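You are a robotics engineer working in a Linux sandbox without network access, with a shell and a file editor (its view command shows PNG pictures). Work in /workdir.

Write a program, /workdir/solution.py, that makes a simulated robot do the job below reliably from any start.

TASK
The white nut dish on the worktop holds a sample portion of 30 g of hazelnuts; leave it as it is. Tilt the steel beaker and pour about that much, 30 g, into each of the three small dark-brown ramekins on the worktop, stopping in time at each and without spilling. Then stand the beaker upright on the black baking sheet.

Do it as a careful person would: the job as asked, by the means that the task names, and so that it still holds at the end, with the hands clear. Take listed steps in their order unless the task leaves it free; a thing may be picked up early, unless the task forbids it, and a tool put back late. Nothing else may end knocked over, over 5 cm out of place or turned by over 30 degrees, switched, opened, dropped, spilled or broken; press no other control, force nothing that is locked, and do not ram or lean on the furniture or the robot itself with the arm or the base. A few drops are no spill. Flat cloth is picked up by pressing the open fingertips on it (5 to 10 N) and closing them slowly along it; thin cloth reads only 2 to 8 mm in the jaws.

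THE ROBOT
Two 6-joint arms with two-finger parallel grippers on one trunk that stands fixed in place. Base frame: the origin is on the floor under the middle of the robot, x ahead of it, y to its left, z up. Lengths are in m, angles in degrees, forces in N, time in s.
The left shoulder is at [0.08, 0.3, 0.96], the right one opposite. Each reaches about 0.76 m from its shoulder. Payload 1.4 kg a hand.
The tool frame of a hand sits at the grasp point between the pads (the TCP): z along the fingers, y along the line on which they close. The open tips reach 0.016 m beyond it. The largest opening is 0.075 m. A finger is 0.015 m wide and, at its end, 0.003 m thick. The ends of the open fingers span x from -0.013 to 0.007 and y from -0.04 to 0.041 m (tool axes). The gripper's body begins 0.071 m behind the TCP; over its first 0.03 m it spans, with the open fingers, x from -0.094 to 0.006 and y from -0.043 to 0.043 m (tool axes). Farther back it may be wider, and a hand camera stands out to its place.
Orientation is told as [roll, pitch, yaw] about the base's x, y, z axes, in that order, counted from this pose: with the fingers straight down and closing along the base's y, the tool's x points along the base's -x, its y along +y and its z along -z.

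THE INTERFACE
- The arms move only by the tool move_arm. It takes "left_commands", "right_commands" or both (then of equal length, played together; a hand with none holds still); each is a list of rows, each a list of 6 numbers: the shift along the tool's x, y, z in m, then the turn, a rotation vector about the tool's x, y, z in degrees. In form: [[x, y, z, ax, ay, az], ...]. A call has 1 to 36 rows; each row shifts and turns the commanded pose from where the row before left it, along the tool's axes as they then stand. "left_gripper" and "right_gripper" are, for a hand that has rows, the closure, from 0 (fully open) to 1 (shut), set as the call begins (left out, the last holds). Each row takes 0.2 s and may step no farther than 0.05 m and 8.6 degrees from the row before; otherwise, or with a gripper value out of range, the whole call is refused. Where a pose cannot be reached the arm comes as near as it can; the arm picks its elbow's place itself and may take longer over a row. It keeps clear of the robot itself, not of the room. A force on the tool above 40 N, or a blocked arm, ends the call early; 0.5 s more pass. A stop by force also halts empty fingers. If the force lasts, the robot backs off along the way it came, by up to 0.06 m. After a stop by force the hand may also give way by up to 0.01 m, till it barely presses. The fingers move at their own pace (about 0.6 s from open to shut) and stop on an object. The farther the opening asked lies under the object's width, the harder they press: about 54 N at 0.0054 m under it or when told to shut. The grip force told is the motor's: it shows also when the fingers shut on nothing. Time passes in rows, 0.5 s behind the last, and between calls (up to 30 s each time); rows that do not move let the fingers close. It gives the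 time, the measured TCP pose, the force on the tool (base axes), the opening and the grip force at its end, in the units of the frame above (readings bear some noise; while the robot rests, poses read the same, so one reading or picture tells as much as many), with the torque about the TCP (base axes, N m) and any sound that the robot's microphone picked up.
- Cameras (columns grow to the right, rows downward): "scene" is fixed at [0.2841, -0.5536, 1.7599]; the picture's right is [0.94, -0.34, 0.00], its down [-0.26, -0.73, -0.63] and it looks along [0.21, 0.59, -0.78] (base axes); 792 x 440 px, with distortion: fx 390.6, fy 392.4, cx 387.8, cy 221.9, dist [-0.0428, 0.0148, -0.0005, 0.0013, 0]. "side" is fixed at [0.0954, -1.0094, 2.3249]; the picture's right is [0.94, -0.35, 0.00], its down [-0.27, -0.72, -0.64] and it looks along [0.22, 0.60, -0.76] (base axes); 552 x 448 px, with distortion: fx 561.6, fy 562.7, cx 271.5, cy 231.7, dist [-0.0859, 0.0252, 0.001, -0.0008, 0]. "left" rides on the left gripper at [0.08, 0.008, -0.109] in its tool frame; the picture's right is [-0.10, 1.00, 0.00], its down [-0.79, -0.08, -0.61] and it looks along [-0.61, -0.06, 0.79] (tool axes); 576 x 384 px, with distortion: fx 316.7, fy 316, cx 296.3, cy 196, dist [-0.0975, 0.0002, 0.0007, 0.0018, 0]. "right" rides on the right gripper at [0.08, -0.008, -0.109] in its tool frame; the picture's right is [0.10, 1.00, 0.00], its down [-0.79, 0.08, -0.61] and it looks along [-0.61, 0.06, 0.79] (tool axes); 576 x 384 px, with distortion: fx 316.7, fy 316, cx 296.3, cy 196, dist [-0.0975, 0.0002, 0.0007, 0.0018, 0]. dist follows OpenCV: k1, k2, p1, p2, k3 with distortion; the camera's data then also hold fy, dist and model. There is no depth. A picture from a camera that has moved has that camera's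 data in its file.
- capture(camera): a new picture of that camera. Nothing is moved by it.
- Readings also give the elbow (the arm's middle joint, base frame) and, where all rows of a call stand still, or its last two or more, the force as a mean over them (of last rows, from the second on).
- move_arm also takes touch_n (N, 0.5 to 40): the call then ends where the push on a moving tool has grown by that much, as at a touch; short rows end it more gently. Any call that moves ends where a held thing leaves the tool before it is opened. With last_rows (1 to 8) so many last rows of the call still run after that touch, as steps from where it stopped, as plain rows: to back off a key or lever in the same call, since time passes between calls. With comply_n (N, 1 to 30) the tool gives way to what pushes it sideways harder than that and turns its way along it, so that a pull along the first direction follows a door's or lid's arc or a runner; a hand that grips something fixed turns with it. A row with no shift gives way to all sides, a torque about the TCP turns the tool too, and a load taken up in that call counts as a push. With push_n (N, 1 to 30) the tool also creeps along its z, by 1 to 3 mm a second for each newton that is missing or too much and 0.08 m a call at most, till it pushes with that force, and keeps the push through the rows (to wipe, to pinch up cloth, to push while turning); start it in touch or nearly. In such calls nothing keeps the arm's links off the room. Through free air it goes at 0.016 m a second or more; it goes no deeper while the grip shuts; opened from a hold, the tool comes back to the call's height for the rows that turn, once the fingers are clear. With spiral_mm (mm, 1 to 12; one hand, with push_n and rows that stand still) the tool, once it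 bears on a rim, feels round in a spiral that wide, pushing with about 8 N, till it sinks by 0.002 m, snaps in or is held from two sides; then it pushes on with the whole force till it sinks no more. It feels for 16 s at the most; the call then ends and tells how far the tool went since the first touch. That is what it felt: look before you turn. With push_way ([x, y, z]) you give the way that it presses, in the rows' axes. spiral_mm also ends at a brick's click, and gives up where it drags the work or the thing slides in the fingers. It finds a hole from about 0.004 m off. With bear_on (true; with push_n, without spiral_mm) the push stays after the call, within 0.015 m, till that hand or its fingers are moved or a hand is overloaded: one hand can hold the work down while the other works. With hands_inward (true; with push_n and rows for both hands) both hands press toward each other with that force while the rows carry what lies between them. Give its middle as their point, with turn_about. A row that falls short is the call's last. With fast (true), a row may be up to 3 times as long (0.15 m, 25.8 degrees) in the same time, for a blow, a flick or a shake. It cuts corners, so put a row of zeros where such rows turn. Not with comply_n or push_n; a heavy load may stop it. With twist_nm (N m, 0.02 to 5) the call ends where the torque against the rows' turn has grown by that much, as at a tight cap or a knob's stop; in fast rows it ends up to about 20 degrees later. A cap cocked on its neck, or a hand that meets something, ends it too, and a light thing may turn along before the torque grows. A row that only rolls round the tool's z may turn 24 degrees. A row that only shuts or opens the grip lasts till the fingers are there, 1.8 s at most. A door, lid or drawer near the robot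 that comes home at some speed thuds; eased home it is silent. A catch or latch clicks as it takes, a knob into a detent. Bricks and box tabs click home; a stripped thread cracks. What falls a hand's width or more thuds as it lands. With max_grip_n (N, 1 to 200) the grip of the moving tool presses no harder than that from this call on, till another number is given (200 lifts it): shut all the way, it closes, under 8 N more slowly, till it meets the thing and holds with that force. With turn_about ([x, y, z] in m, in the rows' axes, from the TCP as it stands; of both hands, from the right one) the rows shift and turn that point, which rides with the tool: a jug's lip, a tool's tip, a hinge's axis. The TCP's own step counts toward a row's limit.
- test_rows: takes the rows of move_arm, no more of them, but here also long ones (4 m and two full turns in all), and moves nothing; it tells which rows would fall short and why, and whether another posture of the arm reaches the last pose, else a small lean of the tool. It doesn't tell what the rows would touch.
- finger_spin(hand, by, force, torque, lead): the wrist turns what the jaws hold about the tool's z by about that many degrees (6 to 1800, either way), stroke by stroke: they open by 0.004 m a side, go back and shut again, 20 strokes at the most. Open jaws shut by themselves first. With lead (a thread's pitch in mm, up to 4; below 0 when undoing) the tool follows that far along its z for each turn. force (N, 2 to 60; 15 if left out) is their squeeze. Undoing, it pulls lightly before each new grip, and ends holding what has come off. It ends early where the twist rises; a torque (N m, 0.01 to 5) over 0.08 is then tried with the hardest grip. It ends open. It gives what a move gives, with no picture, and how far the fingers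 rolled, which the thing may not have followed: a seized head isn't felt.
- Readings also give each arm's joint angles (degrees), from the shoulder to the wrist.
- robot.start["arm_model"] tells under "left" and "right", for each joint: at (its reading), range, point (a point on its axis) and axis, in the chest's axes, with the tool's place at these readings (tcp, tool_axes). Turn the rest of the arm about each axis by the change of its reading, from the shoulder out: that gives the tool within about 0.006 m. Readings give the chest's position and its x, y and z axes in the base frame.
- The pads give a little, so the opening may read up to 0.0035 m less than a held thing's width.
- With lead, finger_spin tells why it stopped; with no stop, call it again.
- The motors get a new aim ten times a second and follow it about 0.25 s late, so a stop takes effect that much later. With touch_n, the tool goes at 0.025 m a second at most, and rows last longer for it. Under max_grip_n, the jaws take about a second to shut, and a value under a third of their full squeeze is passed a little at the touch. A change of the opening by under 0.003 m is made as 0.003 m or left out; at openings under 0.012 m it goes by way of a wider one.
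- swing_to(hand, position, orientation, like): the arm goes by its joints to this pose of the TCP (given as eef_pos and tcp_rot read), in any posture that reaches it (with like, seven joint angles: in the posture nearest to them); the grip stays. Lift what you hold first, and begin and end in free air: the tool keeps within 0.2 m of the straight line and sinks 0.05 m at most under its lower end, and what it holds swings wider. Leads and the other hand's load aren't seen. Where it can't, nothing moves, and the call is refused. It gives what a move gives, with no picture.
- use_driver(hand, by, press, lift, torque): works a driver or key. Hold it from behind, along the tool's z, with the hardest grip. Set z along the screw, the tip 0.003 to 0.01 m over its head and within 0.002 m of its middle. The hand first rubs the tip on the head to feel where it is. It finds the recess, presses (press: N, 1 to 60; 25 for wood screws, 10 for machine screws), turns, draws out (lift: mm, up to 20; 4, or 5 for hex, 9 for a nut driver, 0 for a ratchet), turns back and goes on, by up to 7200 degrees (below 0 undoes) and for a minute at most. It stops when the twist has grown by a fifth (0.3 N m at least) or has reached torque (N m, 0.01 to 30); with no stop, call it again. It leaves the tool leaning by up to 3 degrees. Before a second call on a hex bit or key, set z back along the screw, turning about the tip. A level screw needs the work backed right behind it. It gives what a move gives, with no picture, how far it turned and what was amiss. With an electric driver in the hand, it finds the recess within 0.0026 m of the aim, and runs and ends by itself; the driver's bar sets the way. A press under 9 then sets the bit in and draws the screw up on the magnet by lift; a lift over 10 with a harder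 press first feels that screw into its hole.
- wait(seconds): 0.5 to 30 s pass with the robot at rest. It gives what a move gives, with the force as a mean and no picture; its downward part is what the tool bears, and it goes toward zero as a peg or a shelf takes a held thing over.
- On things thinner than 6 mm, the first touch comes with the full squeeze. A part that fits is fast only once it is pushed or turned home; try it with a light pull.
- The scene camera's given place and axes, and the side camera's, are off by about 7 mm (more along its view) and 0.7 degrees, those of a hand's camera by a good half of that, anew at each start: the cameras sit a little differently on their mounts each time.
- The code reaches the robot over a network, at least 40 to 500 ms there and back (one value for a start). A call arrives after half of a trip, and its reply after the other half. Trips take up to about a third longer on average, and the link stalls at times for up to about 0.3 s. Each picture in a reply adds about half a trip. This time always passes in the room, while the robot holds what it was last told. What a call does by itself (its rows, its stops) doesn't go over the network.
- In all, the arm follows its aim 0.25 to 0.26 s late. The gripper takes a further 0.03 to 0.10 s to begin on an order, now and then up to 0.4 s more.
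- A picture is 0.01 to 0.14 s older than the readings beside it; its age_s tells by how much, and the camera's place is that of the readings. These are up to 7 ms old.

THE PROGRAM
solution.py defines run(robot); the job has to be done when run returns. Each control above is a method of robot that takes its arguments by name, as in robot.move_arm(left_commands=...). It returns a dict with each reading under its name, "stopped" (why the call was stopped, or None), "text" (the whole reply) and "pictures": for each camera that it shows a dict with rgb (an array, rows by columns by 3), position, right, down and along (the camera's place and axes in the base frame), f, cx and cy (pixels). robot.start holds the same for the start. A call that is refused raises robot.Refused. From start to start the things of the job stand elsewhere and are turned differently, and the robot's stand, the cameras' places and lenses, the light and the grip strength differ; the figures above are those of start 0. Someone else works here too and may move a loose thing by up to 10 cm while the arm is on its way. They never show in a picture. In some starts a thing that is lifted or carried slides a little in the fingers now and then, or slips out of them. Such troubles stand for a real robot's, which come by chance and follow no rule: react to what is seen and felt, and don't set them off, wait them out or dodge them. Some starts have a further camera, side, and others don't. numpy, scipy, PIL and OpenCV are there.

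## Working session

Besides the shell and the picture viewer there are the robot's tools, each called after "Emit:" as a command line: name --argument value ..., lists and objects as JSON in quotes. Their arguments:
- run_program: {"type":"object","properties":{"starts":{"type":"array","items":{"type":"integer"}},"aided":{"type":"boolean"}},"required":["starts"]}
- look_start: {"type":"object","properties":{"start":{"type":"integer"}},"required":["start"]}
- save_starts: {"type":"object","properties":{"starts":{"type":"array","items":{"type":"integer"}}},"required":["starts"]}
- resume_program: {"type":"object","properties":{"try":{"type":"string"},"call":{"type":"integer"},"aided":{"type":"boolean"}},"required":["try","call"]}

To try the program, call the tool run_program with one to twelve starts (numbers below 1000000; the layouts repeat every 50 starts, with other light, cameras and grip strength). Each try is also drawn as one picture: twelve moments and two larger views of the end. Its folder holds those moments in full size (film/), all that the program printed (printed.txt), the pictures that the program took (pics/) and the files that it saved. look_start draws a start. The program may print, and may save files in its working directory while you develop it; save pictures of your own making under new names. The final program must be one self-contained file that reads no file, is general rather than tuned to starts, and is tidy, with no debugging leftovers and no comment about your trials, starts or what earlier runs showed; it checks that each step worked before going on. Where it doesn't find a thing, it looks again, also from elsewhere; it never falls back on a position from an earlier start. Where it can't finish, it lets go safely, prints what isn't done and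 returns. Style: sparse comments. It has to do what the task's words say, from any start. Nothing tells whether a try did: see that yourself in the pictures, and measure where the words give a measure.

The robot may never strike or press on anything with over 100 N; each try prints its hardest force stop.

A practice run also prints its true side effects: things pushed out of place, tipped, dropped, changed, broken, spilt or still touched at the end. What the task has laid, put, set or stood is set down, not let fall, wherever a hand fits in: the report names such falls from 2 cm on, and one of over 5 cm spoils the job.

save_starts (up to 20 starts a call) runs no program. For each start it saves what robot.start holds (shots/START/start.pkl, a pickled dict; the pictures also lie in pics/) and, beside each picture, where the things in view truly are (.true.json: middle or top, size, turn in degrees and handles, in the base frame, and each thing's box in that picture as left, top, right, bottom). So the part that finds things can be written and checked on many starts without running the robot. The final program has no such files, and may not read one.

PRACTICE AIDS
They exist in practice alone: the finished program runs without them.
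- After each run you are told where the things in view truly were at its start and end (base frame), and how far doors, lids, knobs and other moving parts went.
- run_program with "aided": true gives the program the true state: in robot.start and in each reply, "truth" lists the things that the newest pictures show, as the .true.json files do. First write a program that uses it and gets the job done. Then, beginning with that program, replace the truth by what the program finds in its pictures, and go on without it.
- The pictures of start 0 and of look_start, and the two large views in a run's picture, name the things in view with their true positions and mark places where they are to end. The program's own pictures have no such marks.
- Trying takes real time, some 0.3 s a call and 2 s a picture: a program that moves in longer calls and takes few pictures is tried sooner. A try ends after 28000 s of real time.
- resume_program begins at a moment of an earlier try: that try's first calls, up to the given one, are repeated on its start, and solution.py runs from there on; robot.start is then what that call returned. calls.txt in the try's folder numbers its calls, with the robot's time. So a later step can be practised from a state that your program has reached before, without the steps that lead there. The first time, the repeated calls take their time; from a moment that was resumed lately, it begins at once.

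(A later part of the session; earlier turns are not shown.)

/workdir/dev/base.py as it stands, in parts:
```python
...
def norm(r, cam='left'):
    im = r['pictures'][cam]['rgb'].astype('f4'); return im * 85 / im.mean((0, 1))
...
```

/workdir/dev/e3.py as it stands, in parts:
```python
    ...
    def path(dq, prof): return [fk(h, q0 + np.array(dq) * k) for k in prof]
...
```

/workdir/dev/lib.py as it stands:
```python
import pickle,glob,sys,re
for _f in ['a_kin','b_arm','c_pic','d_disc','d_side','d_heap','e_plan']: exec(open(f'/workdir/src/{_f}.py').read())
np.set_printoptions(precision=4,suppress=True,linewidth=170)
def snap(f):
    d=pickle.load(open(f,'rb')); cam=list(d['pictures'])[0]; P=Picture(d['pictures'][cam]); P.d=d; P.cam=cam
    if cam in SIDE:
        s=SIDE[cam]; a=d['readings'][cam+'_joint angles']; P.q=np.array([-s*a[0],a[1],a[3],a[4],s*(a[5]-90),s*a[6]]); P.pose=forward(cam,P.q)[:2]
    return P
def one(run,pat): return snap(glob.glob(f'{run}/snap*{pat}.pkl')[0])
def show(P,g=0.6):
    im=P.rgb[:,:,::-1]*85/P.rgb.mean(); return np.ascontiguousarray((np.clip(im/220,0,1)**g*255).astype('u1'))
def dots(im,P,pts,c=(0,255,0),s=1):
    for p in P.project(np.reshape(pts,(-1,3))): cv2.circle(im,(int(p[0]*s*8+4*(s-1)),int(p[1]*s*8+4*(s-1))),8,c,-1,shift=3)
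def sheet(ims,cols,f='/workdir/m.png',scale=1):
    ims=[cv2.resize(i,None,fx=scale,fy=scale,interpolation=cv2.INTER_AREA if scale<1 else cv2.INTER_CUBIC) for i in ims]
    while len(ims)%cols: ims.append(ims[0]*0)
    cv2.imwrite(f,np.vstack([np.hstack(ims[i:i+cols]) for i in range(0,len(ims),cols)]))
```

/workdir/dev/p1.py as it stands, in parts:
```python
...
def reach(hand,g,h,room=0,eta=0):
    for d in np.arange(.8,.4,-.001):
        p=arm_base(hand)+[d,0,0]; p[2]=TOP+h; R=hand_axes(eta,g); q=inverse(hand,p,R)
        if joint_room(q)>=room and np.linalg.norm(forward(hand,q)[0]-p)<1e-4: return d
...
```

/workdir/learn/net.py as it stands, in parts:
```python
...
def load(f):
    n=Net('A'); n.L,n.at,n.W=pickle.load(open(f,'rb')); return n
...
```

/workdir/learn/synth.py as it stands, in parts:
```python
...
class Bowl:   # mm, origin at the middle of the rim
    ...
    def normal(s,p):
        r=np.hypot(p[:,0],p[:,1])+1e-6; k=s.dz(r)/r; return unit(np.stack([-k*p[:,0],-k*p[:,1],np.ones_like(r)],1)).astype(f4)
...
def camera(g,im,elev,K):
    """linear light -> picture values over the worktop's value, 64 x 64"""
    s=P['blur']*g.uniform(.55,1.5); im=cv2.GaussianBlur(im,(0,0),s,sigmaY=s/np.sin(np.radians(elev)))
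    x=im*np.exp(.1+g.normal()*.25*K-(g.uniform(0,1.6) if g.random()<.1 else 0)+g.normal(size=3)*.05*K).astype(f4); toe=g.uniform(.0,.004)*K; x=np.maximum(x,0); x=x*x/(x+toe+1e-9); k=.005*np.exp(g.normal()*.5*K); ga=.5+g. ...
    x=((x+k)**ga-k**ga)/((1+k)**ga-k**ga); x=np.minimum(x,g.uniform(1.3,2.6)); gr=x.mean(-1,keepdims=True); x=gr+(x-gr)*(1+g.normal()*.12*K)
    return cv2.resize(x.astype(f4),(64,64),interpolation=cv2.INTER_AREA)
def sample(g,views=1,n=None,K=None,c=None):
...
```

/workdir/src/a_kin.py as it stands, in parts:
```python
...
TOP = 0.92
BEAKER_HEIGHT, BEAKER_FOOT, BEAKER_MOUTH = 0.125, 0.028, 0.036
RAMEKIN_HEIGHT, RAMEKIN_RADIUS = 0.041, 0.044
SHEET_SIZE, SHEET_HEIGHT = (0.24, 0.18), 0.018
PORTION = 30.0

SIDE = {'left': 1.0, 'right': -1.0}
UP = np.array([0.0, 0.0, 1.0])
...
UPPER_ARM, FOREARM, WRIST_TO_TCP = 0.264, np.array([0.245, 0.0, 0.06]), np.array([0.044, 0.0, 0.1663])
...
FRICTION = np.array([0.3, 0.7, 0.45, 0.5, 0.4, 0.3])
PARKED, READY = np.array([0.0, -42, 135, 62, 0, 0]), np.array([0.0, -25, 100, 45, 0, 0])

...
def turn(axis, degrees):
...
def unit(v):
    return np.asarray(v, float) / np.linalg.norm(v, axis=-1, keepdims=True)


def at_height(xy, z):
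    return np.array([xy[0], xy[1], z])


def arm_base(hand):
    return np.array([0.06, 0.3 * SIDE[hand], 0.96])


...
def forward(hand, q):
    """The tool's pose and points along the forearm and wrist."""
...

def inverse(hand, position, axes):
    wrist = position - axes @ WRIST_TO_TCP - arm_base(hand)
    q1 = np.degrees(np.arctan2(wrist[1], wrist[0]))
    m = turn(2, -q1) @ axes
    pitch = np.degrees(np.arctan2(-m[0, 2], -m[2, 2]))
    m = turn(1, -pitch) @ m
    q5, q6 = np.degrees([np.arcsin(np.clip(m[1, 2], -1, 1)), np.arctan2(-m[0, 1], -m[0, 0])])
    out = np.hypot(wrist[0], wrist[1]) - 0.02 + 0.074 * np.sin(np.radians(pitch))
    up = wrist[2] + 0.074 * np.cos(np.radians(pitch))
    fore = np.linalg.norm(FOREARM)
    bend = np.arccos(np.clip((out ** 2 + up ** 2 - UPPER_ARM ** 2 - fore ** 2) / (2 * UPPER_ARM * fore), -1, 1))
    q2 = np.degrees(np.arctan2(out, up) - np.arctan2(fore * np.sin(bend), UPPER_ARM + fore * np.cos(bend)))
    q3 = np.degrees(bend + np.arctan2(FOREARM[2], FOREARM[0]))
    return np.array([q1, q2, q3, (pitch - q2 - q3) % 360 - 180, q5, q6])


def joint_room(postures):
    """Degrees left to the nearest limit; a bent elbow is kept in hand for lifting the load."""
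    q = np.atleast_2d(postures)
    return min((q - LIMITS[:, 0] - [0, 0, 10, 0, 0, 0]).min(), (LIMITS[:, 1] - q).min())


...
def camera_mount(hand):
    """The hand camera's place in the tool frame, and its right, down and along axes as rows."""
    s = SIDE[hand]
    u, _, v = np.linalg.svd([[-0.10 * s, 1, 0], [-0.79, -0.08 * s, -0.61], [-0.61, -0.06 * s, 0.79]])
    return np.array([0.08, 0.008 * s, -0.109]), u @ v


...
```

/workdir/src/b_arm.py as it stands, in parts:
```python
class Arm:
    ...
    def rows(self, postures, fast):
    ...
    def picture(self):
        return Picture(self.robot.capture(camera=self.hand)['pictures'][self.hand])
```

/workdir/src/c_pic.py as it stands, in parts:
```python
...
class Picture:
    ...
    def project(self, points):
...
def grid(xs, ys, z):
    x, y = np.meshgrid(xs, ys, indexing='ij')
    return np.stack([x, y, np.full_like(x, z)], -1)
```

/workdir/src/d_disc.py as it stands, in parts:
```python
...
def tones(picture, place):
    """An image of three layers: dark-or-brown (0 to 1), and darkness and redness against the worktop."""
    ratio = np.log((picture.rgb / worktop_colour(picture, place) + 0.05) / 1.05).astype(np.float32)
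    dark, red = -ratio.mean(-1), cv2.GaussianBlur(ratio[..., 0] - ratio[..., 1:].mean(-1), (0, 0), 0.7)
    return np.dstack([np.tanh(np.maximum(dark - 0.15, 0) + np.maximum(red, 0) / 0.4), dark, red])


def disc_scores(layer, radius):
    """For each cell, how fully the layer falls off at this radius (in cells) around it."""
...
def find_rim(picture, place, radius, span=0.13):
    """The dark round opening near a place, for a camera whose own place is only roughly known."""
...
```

Emit:
run_program --starts '[24]' --aided true

```text
start 24: the program crashed; ended at 29 s after 21 calls; force stops 1, the hardest at 40 N; side effects: steel beaker is still touched; picture: runs/018_start24/film.png
truly, at the start (base frame, m): steel beaker middle [0.707, -0.115, 0.983], turned -73.0 degrees; ramekin middle [0.503, -0.036, 0.941], turned 69.0 degrees; ramekin middle [0.568, 0.186, 0.941], turned 72.0 degrees; ramekin middle [0.62, 0.036, 0.941], turned 91.0 degrees; small baking sheet middle [0.498, -0.307, 0.929], turned -178.0 degrees; bowl cupboard drawer middle [0.599, 0.25, 0.792], slid to 0.0 (shut 0.0, open 0.41); front right hob knob middle [0.391, 0.66, 0.805], turned to -0.0 degrees (shut 0.0, open 240.0)
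truly, at the end (base frame, m): steel beaker middle [0.663, -0.126, 0.987], turned -73.0 degrees; ramekin middle [0.503, -0.036, 0.941], turned 69.0 degrees; ramekin middle [0.568, 0.186, 0.941], turned 72.0 degrees; ramekin middle [0.62, 0.036, 0.941], turned 91.0 degrees; small baking sheet middle [0.498, -0.307, 0.929], turned -178.0 degrees; nut dish middle [0.76, 0.08, 0.943], turned 0.0 degrees; tomato middle [0.923, -0.047, 0.944], turned 0.0 degrees; food box cupboard drawer middle [0.6, -0.265, 0.793], slid to 0.0 (shut 0.0, open 0.41); spotted mug middle [0.86, -0.386, 0.974], turned -130.0 degrees; water bottle middle [1.02, -0.155, 1.046], turned -70.0 degrees; kettle base cord middle [1.027, 0.048, 0.959]; switch middle [0.947, 0.16, 0.954], turned to 0.0 degrees (shut 0.0, open 14.0); bowl cupboard drawer middle [0.599, 0.25, 0.792], slid to 0.0 (shut 0.0, open 0.41); front right hob knob middle [0.391, 0.66, 0.805], turned to -0.0 degrees (shut 0.0, open 240.0); glass kettle middle [0.931, 0.235, 1.039], turned -78.0 degrees
truly, parts that move: bowl cupboard drawer slides from 0 (shut) to 410 (open) mm: 0 at the start, 0 to 0 on the way, 0 at the end; front right hob knob turns from 0 (shut) to 240 (open) degrees: -0 at the start, -0 to -0 on the way, -0 at the end; food box cupboard drawer slides from 0 (shut) to 410 (open) mm: 0 at the start, 0 to 0 on the way, 0 at the end; switch turns from 0 (shut) to 14 (open) degrees: 0 at the start, 0 to 0 on the way, 0 at the end; lid turns from 0 (shut) to 82 (open) degrees: -0 at the start, -0 to -0 on the way, -0 at the end
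8, 1.0429]
[17.  31.  76.4  2.6  0.  -0. ] [16.8 31.4 76.1  2.6  0.1 -0. ] [7.8, 1.3, 0.4] 0.075 [0.6532, -0.1204, 1.045]
[17.  31.  76.4  2.6  0.  -0. ] [16.9 31.3 76.1  2.6  0.2 -0. ] [5.9, 0.4, 0.3] 0.075 [0.6528, -0.1195, 1.046]
[15.8 32.9 71.7  5.4  1.1  0.4] [15.8 32.4 71.8  5.5  1.3  0.3] [-10.3, -2.4, -2.3] 0.075 [0.6608, -0.1268, 1.0586]
[15.8 32.9 71.7  5.4  1.1  0.4] [15.6 33.3 71.6  5.9  1.   0.7] [-1.6, 0.4, -0.9] 0.075 [0.6623, -0.1291, 1.0495]
[15.8 32.9 71.7  5.4  1.1  0.4] [15.9 33.3 71.4  5.9  1.   0.4] [7.0, 2.1, 1.9] 0.075 [0.6621, -0.126, 1.0516]
[15.8 32.9 71.7  5.4  1.1  0.4] [15.8 33.1 71.5  5.7  1.   0.4] [4.1, 0.2, -0.4] 0.075 [0.662, -0.1263, 1.0525]
[15.9 47.9 50.8 11.3  1.   0.4] [16.  47.9 51.7 10.7  1.   0.4] [-13.7, -4.4, -4.9] 0.075 [0.7104, -0.1114, 1.031]
[15.9 47.9 50.8 11.3  1.   0.4] [16.  48.  49.3 12.1  1.   0.4] [-11.8, -4.1, -4.5] 0.075 [0.7122, -0.1106, 1.0433]
[15.9 47.9 50.8 11.3  1.   0.4] [16.  48.1 49.  12.3  0.9  0.3] [-2.6, -1.8, 0.0] 0.0689 [0.7124, -0.1112, 1.0439]
   !! 18 move_arm None ['right hand out of reach, approached as far as the arm can: row 5 (row 5: the arm is stretched; short by 0.004 ']
[15.9 52.6 21.4 36.1  1.   0.4] [15.9 53.3 19.  36.2  1.   0.1] [-5.7, -2.3, -4.7] 0.0689 [0.6949, -0.1166, 1.1313]
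   !! 21 move_arm stopped in row 1 (right hand): the force on the tool passed its limit at 40 N (the readings are from after the stop); the commanded pose is now the measured one ['stops so far: 1, the hardest at 40 N', 'stopped in row 1 (right hand): the force on the tool passed its limit at 40 N (the readings are from after the']
Traceback (most recent call last):
  File "solution.py", line 577, in run
    L.go(np.array([60, -25, 100, 45, 0, 0.])); note(robot, L, 'left out')
    ~~~~^^^^^^^^^^^^^^^^^^^^^^^^^^^^^^^^^^^^^
  File "solution.py", line 175, in go
    self.follow(self.way(*postures, **pace), closure)
    ~~~~~~~~~~~^^^^^^^^^^^^^^^^^^^^^^^^^^^^^^^^^^^^^^
  File "solution.py", line 159, in follow
    raise Trouble(f'the {self.hand} arm was stopped: {reply["stopped"]}')
<run_path>.Trouble: the left arm was stopped: stopped in row 1 (right hand): the force on the tool passed its limit at 40 N (the readings are from after the stop); the commanded pose is now the measured one
```

```bash
cd /workdir; cat > src/d_far.py <<'E'


class Sheet:
    def __init__(self, middle, yaw):
        self.middle, self.yaw = np.array(middle[:2], float), yaw

    def gap(self, points):
        """How far points lie outside the sheet's outline; negative inside."""
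        over = np.abs((np.asarray(points)[..., :2] - self.middle) @ turn(2, self.yaw)[:2, :2]) - np.array(SHEET_SIZE) / 2
        return np.linalg.norm(np.maximum(over, 0), axis=-1) + np.minimum(over.max(-1), 0)


def find_sheet(picture, place, span, hidden=None):
    """The black rectangle that fits best within a span of the place: its score (up to 1), and the sheet."""
    _, dark, red = np.moveaxis(tones(picture, place), -1, 0)
    black = np.clip((dark - 0.6) / 0.6, 0, 1) * np.clip(2 - np.abs(red) / 0.2, 0, 1)
    if hidden is not None:
        black[hidden] = np.nan
    offsets = np.arange(-span - 0.18, span + 0.18, 0.005)
    cells = grid(place[0] + offsets, place[1] + offsets, TOP + SHEET_HEIGHT / 2)
    layer = np.nan_to_num(picture.sample(cells, black) - 0.5)
    away = np.linalg.norm(cells[..., :2] - place[:2], axis=-1)
    around, yaws, scores = grid(*[np.arange(-36, 37) * 0.005] * 2, 0), np.arange(0, 180, 5), []
    for yaw in yaws:
        gap = Sheet((0, 0), yaw).gap(around)
        inside, outside = gap < -0.003, (gap > 0.003) & (gap < 0.03)
        scores.append(cv2.filter2D(layer, -1, inside / inside.sum() - outside / outside.sum()))
    scores = np.where(away < span, scores, -1)
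    k, i, j = np.unravel_index((scores - 0.04 * away / span).argmax(), scores.shape)
    return scores[k, i, j], Sheet(cells[i, j], yaws[k])


def round_things(picture):
    """Lists of (score, place) for what may be a ramekin and for what may be the beaker's mouth."""
    layers = tones(picture, WORK_AREA)
    xs, ys = WORK_AREA[0] + np.arange(-0.3, 0.33, 0.003), WORK_AREA[1] + np.arange(-0.55, 0.5, 0.003)
    found = []
    for height, radii, darkness, redness in ((RAMEKIN_HEIGHT, (0.041, 0.044, 0.047), (1.3, 2.3), (0.27, 0.65)),
                                             (BEAKER_HEIGHT, (0.031, 0.034), (1.7, 3.0), (0.1, 0.8))):
        cells = grid(xs, ys, TOP + height)
        seen = picture.sample(cells, layers)
        _, dark, red = np.moveaxis(cv2.blur(np.nan_to_num(seen), (13, 13)), -1, 0)
        scores = np.max([disc_scores(seen[..., 0], radius / 0.003) for radius in radii], 0)
        scores -= 0.3 * np.abs(dark - np.clip(dark, *darkness)) + 1.2 * np.abs(red - np.clip(red, *redness))
        found.append([])
        for _ in range(6):
            best = np.unravel_index(scores.argmax(), scores.shape)
            found[-1].append((scores[best], cells[best]))
            scores[np.linalg.norm(cells - cells[best], axis=-1) < 0.07] = -1
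    return found
E
sed -i '/^class Sheet:/,/^class Grip:/{/^class Grip:/!d}' src/e_plan.py
sed -i 's/^PORTION = 30.0/WORK_AREA = np.array([0.62, 0.0, TOP])\nPORTION = 30.0/' src/a_kin.py
sed -i "s/'d_disc','d_side'/'d_disc','d_far','d_side'/" dev/lib.py
cat > dev/s1.py <<'E'
exec(open('/workdir/dev/lib.py').read()); sys.path.insert(0,'dev'); from lay import load
LL=load(); out={}
for s,L in LL.items():
    for cam in ('scene','side'):
        if cam not in L['st']['pictures']: continue
        P=Picture(L['st']['pictures'][cam]); sc,S=find_sheet(P,WORK_AREA,.55)
        out[s,cam]=(P.eye,round_things(P),sc,S.middle,S.yaw)
pickle.dump(out,open('dev/far.pkl','wb'))
E
cat > dev/s3.py <<'E'
exec(open('/workdir/dev/lib.py').read()); sys.path.insert(0,'dev'); from lay import load
LL=load(); rows={}
for (s,cam),(eye,found,sc,mid,yaw) in pickle.load(open('dev/far.pkl','rb')).items():
    L=LL[s]; e=np.hypot(*(mid-L['sheet'][0]['centre'][:2])); rows.setdefault('sheet',[]).append([sc,e,abs((yaw-L['sheet'][0]['yaw']+90)%180-90)])
    if e>.035 or sc<.5: print(s,cam,'sheet',sc.round(2),e.round(3))
    for kind,F in zip('RB',found):
        for f,p in F:
            name='other'
            for n,T,h in (('ram',L['ram'],.041),('beaker',L['beaker'],.125)):
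                for t in T:
                    q=eye+(p-eye)*(TOP+h-eye[2])/(p[2]-eye[2]); e=np.hypot(*(q-t['centre'])[:2])
                    if e<.06: name=n; e0=e
            rows.setdefault(kind+' '+name,[]).append([f,e0 if name!='other' else 0])
for k,v in sorted(rows.items()): print(k,len(v),*np.percentile(v,[0,3,10,50,90,97,100],axis=0).round(3).T.tolist())
E
time python dev/s1.py 2>&1 | tail -3; python dev/s3.py
```

```text
6 scene sheet 0.5 0.043
10 scene sheet 0.45 0.249
10 side sheet 0.5 0.089
17 scene sheet 0.82 0.046
27 scene sheet 0.83 0.037
28 scene sheet 0.49 0.021
32 scene sheet 0.6 0.375
B beaker 76 [0.388, 0.662, 0.757, 0.866, 0.932, 0.946, 0.958] [0.002, 0.003, 0.005, 0.011, 0.02, 0.027, 0.053]
B other 154 [0.167, 0.279, 0.31, 0.449, 0.733, 0.789, 0.815] [0.0, 0.0, 0.0, 0.0, 0.0, 0.0, 0.0]
B ram 226 [0.198, 0.448, 0.518, 0.641, 0.722, 0.74, 0.765] [0.002, 0.003, 0.005, 0.013, 0.027, 0.037, 0.056]
R beaker 77 [0.002, 0.198, 0.323, 0.42, 0.549, 0.639, 0.716] [0.002, 0.003, 0.003, 0.011, 0.022, 0.029, 0.059]
R other 156 [-0.037, 0.018, 0.073, 0.31, 0.441, 0.462, 0.52] [0.0, 0.0, 0.0, 0.0, 0.0, 0.0, 0.0]
R ram 223 [0.157, 0.498, 0.531, 0.67, 0.815, 0.858, 0.907] [0.001, 0.003, 0.005, 0.011, 0.023, 0.03, 0.057]
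sheet 76 [0.455, 0.503, 0.671, 0.864, 0.946, 0.958, 0.966] [0.001, 0.002, 0.004, 0.012, 0.026, 0.078, 0.375] [0.0, 0.0, 0.0, 2.0, 3.0, 47.25, 85.0]
real	0m59.452s
user	0m36.710s
sys	0m2.501s
```

```bash
cd /workdir; cat > dev/s4.py <<'E'
exec(open('/workdir/dev/lib.py').read()); sys.path.insert(0,'dev'); from lay import load
LL=load(); O=[];B=[]
for (s,cam),(eye,found,sc,mid,yaw) in pickle.load(open('dev/far.pkl','rb')).items():
    L=LL[s]
    for f,p in found[1]:
        d=lambda t,h:np.hypot(*(eye+(p-eye)*(TOP+h-eye[2])/(p[2]-eye[2])-t['centre'])[:2])
        if d(L['beaker'][0],.125)<.06: B.append((f,s,cam,p))
        elif min(d(t,.041) for t in L['ram'])>.06: O.append((f,s,cam,p))
ims=[]
for f,s,cam,p in sorted(O,key=lambda o:-o[0])[:36:3]+sorted(B,key=lambda o:o[0])[:12]:
    P=Picture(LL[s]['st']['pictures'][cam]); u,v=P.project(p); im=cv2.getRectSubPix(show(P,.8),(64,80),(u,v+12)); ims.append(cv2.putText(cv2.resize(im,None,fx=2,fy=2),'%d %.2f'%(s,f),(2,14),0,.5,(0,0,255),1))
sheet(ims,12)
E
python dev/s4.py && echo ok; ls learn/*.npz
```

```text
ok
ls: cannot access 'learn/*.npz': No such file or directory
```

View /workdir/m.png

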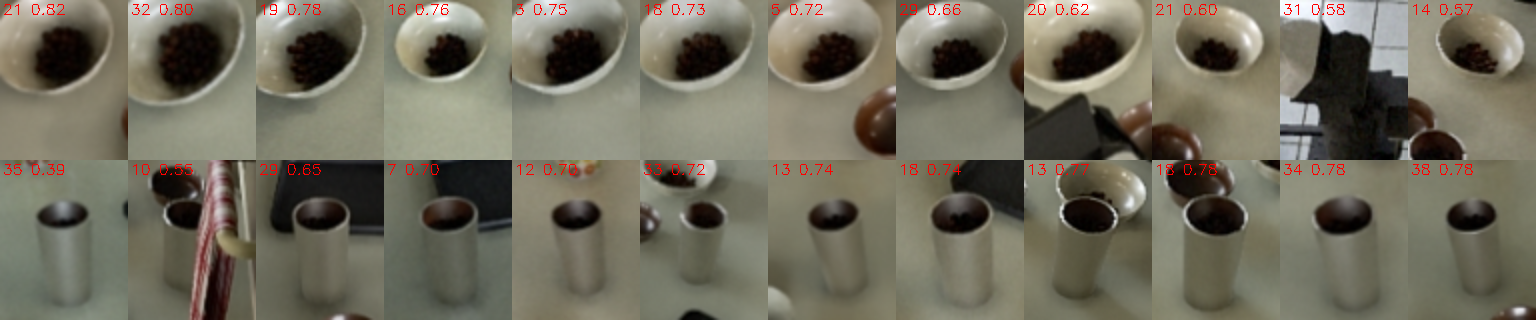

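```bash
cd /workdir; python - <<'E'
s=open('src/d_far.py').read()
s=s.replace('''def round_things(picture):''','''def body_score(picture, mouth):
    """From -1 to 1: whether a smooth body with two straight sides stands under this mouth."""
    ray = unit(mouth - picture.eye)
    depths, shares = np.linspace(0.025, 0.115, 31)[:, None, None], np.linspace(-1.5, 1.5, 46)[:, None]
    across = unit(np.cross(ray, UP)) * shares * beaker_radius(depths)
    shade = np.log(picture.sample(mouth - depths * UP + across).mean(-1) + 12)
    sides = np.abs(np.median(shade[:, 2:] - shade[:, :-2], 0))
    bands = np.abs((shade[14:, 15:31] - shade[12:-2, 15:31]).mean(1)).max()
    return np.nan_to_num(np.tanh(np.sqrt(sides[3:11].max() * sides[-11:-3].max()) / 0.08) - np.tanh(bands / 0.25))


def round_things(picture):''').replace("(1.7, 3.0), (0.1, 0.8))","(1.5, 3.0), (0.0, 0.8))")
s=s.replace("    return found\n","    return found[0], [(score + 0.3 * (body_score(picture, place) - 0.5), place) for score, place in found[1]]\n")
open('src/d_far.py','w').write(s)
s=open('src/a_kin.py').read()
s=s.replace("def arm_base(hand):","def beaker_radius(depth):\n    return BEAKER_MOUTH - (BEAKER_MOUTH - BEAKER_FOOT) * depth / BEAKER_HEIGHT\n\n\ndef arm_base(hand):")
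open('src/a_kin.py','w').write(s)
E
python dev/s1.py 2>&1 | tail -3; python dev/s3.py | grep '^B'; python dev/s4.py
```

```text
B beaker 76 [0.595, 0.688, 0.825, 0.952, 1.041, 1.059, 1.067] [0.002, 0.003, 0.005, 0.011, 0.02, 0.027, 0.053]
B other 155 [0.08, 0.165, 0.204, 0.374, 0.607, 0.638, 0.733] [0.0, 0.0, 0.0, 0.0, 0.0, 0.0, 0.0]
B ram 225 [0.167, 0.238, 0.288, 0.443, 0.578, 0.649, 0.76] [0.002, 0.003, 0.005, 0.012, 0.025, 0.036, 0.056]
```

```bash
cd /workdir; python - <<'E'
s=open('src/a_kin.py').read()
s=s.replace("""    bend = np.arccos(np.clip((out ** 2 + up ** 2 - UPPER_ARM ** 2 - fore ** 2) / (2 * UPPER_ARM * fore), -1, 1))
""","""    bend = np.arccos(np.clip((out ** 2 + up ** 2 - UPPER_ARM ** 2 - fore ** 2) / (2 * UPPER_ARM * fore), -1, 0.94))
""").replace('''def inverse(hand, position, axes):
''','''def inverse(hand, position, axes):
    """The posture for a pose, or the nearest one that leaves the elbow bent: a stretched arm misreads forces."""
''').replace('''    """Degrees left to the nearest limit; a bent elbow is kept in hand for lifting the load."""
''','''    """Degrees left to the nearest limit; negative for a pose out of reach."""
''').replace("[0, 0, 10, 0, 0, 0]","[0, 0, 19, 0, 0, 0]").replace("np.array([0.0, -42, 135, 62, 0, 0])","np.array([0.0, -40, 129, 58, 0, 0])")
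open('src/a_kin.py','w').write(s)
E
cat > src/d_side.py <<'E'


def outline(eye, mouth, axis):
    """Points on the beaker's two sides and on the near part of its lip, for any number of poses."""
    mouth, axis = mouth[..., None, :], axis[..., None, :]
    depths, bends = np.linspace(0.004, 0.11, 36)[:, None], np.linspace(-1.1, 1.1, 27)[:, None]
    ray = eye - mouth - ((eye - mouth) * axis).sum(-1, keepdims=True) * axis
    toward, across, radii = unit(ray), np.cross(axis, unit(ray)), beaker_radius(depths)
    sine = radii / np.linalg.norm(ray, axis=-1, keepdims=True)
    line, half = mouth - depths * axis + radii * sine * toward, radii * np.sqrt(1 - sine ** 2) * across
    return line - half, line + half, mouth + BEAKER_MOUTH * (np.cos(bends) * toward + np.sin(bends) * across)


def fit_beaker(picture, mouth, axis, spread, gripper):
    """The mouth and axis that best explain the beaker's outline, or None.

    The spread is how far they may be from those given: three shifts (toward the camera, across, along the axis)
    and two leans (toward, across)."""
    shade = cv2.GaussianBlur(np.log(picture.rgb + 12), (0, 0), 0.9)
    sides, lip = [np.tanh(np.abs(cv2.Sobel(shade, cv2.CV_32F, *way)).mean(-1) / 0.25) for way in ((1, 0), (0, 1))]
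    lip[gripper] = 0.4
    across = unit(np.cross(axis, picture.eye - mouth))
    frame = np.array([np.cross(across, axis), across, axis])

    def poses(guesses):
        axes = unit(axis + guesses[..., 3:] @ frame[:2])
        return mouth + guesses[..., :3] @ frame + 0.04 * (axes - axis), axes

    dice, best = np.random.default_rng(0), np.zeros((1, 5))
    for narrowing, blur in ((1, 2.5), (0.4, 1.5), (0.2, 1), (0.1, 0.6), (0.04, 0.6)):
        guesses = (best + dice.normal(size=(6000 // len(best), len(best), 5)) * spread * narrowing).reshape(-1, 5)
        parts = np.stack([np.nan_to_num(picture.sample(points, cv2.GaussianBlur(edges, (0, 0), blur)), nan=0.35).mean(1)
                          for points, edges in zip(outline(picture.eye, *poses(guesses)), (sides, sides, lip))], 1)
        order = np.argsort(0.02 * ((guesses / spread) ** 2).sum(1) - parts @ [1, 1, 0.8])
        best = guesses[order[:40]]
    fit_beaker.parts = parts[order[0]]
    return poses(best[0]) if parts[order[0]].mean() > 0.47 else None


def gripper_mask(pictures):
    """The pixels that are dark in all these pictures of a hand camera."""
    return np.max([p.rgb.mean(-1) / np.percentile(p.rgb, 70) for p in pictures], 0) < 0.42


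def widen(mask, pixels):
    return cv2.dilate(mask.astype(np.uint8), np.ones((2 * pixels + 1,) * 2, np.uint8)) > 0


def fingertip_offset(picture, gripper, position, axes):
    """How far along the tool's y the picture shows the open fingertips from where they should be."""
    shifts, ups = np.arange(-0.012, 0.012, 0.00025), np.arange(-0.02, 0.02, 0.0005)
    tips = []
    for side in (-1, 1):
        x, y = np.meshgrid(ups, side * 0.039 + shifts, indexing='ij')
        dark = picture.sample(position + np.stack([x, y, 0 * x + 0.016], -1) @ axes.T, gripper.astype(np.float32)) > 0.5
        rows = np.flatnonzero(dark.any(1))
        if len(rows) < 10 or rows[-1] == len(ups) - 1:
            return 0.0
        tips.append(shifts[np.nonzero(dark[rows[-1] - 5:rows[-1] + 1])[1]].mean())
    return np.mean(tips) if abs(tips[0] - tips[1]) < 0.011 else 0.0
E
cat > dev/h3.py <<'E'
exec(open('/workdir/dev/lib.py').read()); sys.path.insert(0,'dev'); from lay import load
LL=load()
for h in SIDE:
    M=[]
    for L in LL.values():
        st=L['st']; s=SIDE[h]; a=st[h+'_joint angles']; p,R,_=forward(h,[-s*a[0],a[1],a[3],a[4],s*(a[5]-90),s*a[6]]); P=Picture(st['pictures'][h]); M.append(np.r_[R.T@(P.eye-p)*1e3,np.degrees(Rotation.from_matrix((P.axes@R)@camera_mount(h)[1].T).as_rotvec()),P.focal[0],P.middle,P.rgb.shape[:2],(P.rgb.shape[1]-P.middle[0])/P.focal[0]])
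    print(h,np.min(M,0).round(2),np.max(M,0).round(2))
ims=[]
for run in sorted(glob.glob('runs/01[57]_*'))[::2]:
    s=int(run.split('start')[1]); look,pre=one(run,'look'),one(run,'pre'); G=gripper_mask([Picture(LL[s]['st']['pictures']['right']),look,pre])
    b=np.array(LL[s]['beaker'][0]['centre']); r=find_rim(look,at_height(b,1.045),.034); f=fit_beaker(pre,r.place,UP,np.array([.006,.005,.007,.02,.03]),widen(G,3))
    print(run[5:],'body %.2f'%body_score(look,r.place),fit_beaker.parts.round(2),((f[0]-r.place)*1e3).round(),np.degrees(f[1][:2]).round(),'tips %.1f'%(1e3*fingertip_offset(pre,G,*pre.pose)),'none',fit_beaker(pre,r.place+[.0,.05,0],UP,np.array([.006,.005,.007,.02,.03]),widen(G,3)) is None,fit_beaker.parts.mean().round(2))
    im=show(pre); im[G]=im[G]//2+np.array([0,0,120],'u1')
    for pts in outline(pre.eye,*f): dots(im,pre,pts[::3])
    ims.append(im)
sheet(ims,4,scale=.6)
E
python dev/h3.py && echo ok
```

```text
left [  79.45    7.41 -109.29   -0.08   -0.19   -0.02  316.7   296.3   196.    384.    576.      0.88] [  80.59    8.31 -107.44    0.28    0.08    0.28  316.7   296.3   196.    384.    576.      0.88]
right [  78.38   -9.4  -110.11   -0.06   -0.1    -0.24  316.7   296.3   196.    384.    576.      0.88] [  81.6    -6.46 -109.29    0.21    0.2     0.02  316.7   296.3   196.    384.    576.      0.88]
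015_start10 body 0.93 [0.77 0.85 0.81] [  8. -18.  20.] [ 0. -0.] tips -0.8 none False 0.66
015_start16 body 0.96 [0.93 0.92 0.89] [-2. -1.  9.] [-0.  1.] tips 1.0 none False 0.64
015_start20 body 0.79 [0.84 0.96 0.88] [-1. -2.  8.] [-0. -0.] tips 0.1 none False 0.65
015_start25 body 0.82 [0.86 0.97 0.95] [ -5. -11.  13.] [-0.  0.] tips -0.4 none False 0.61
015_start28 body 0.86 [0.83 0.94 0.94] [-3. -3. 10.] [-1.  1.] tips -0.2 none False 0.52
015_start6 body 0.00 [0.86 0.84 0.79] [-6.  5.  4.] [-0.  3.] tips 2.0 none False 0.6
017_start10 body 0.95 [0.74 0.87 0.82] [  7. -17.  20.] [ 0. -1.] tips -0.8 none False 0.65
017_start16 body 0.00 [0.93 0.92 0.88] [-3. -0.  9.] [-0.  1.] tips 1.0 none False 0.66
017_start24 body 0.92 [0.73 0.97 0.83] [  2. -10.  12.] [ 0. -2.] tips 0.6 none False 0.59
017_start28 body 0.90 [0.84 0.95 0.95] [-4. -4.  8.] [-1.  1.] tips 0.4 none False 0.49
017_start32 body 0.86 [0.8  0.98 0.89] [-0. -2.  3.] [-0.  0.] tips 0.0 none False 0.67
017_start4 body 0.00 [0.91 0.95 0.84] [-2. -3.  3.] [ 1. -0.] tips -2.6 none False 0.74
ok
```

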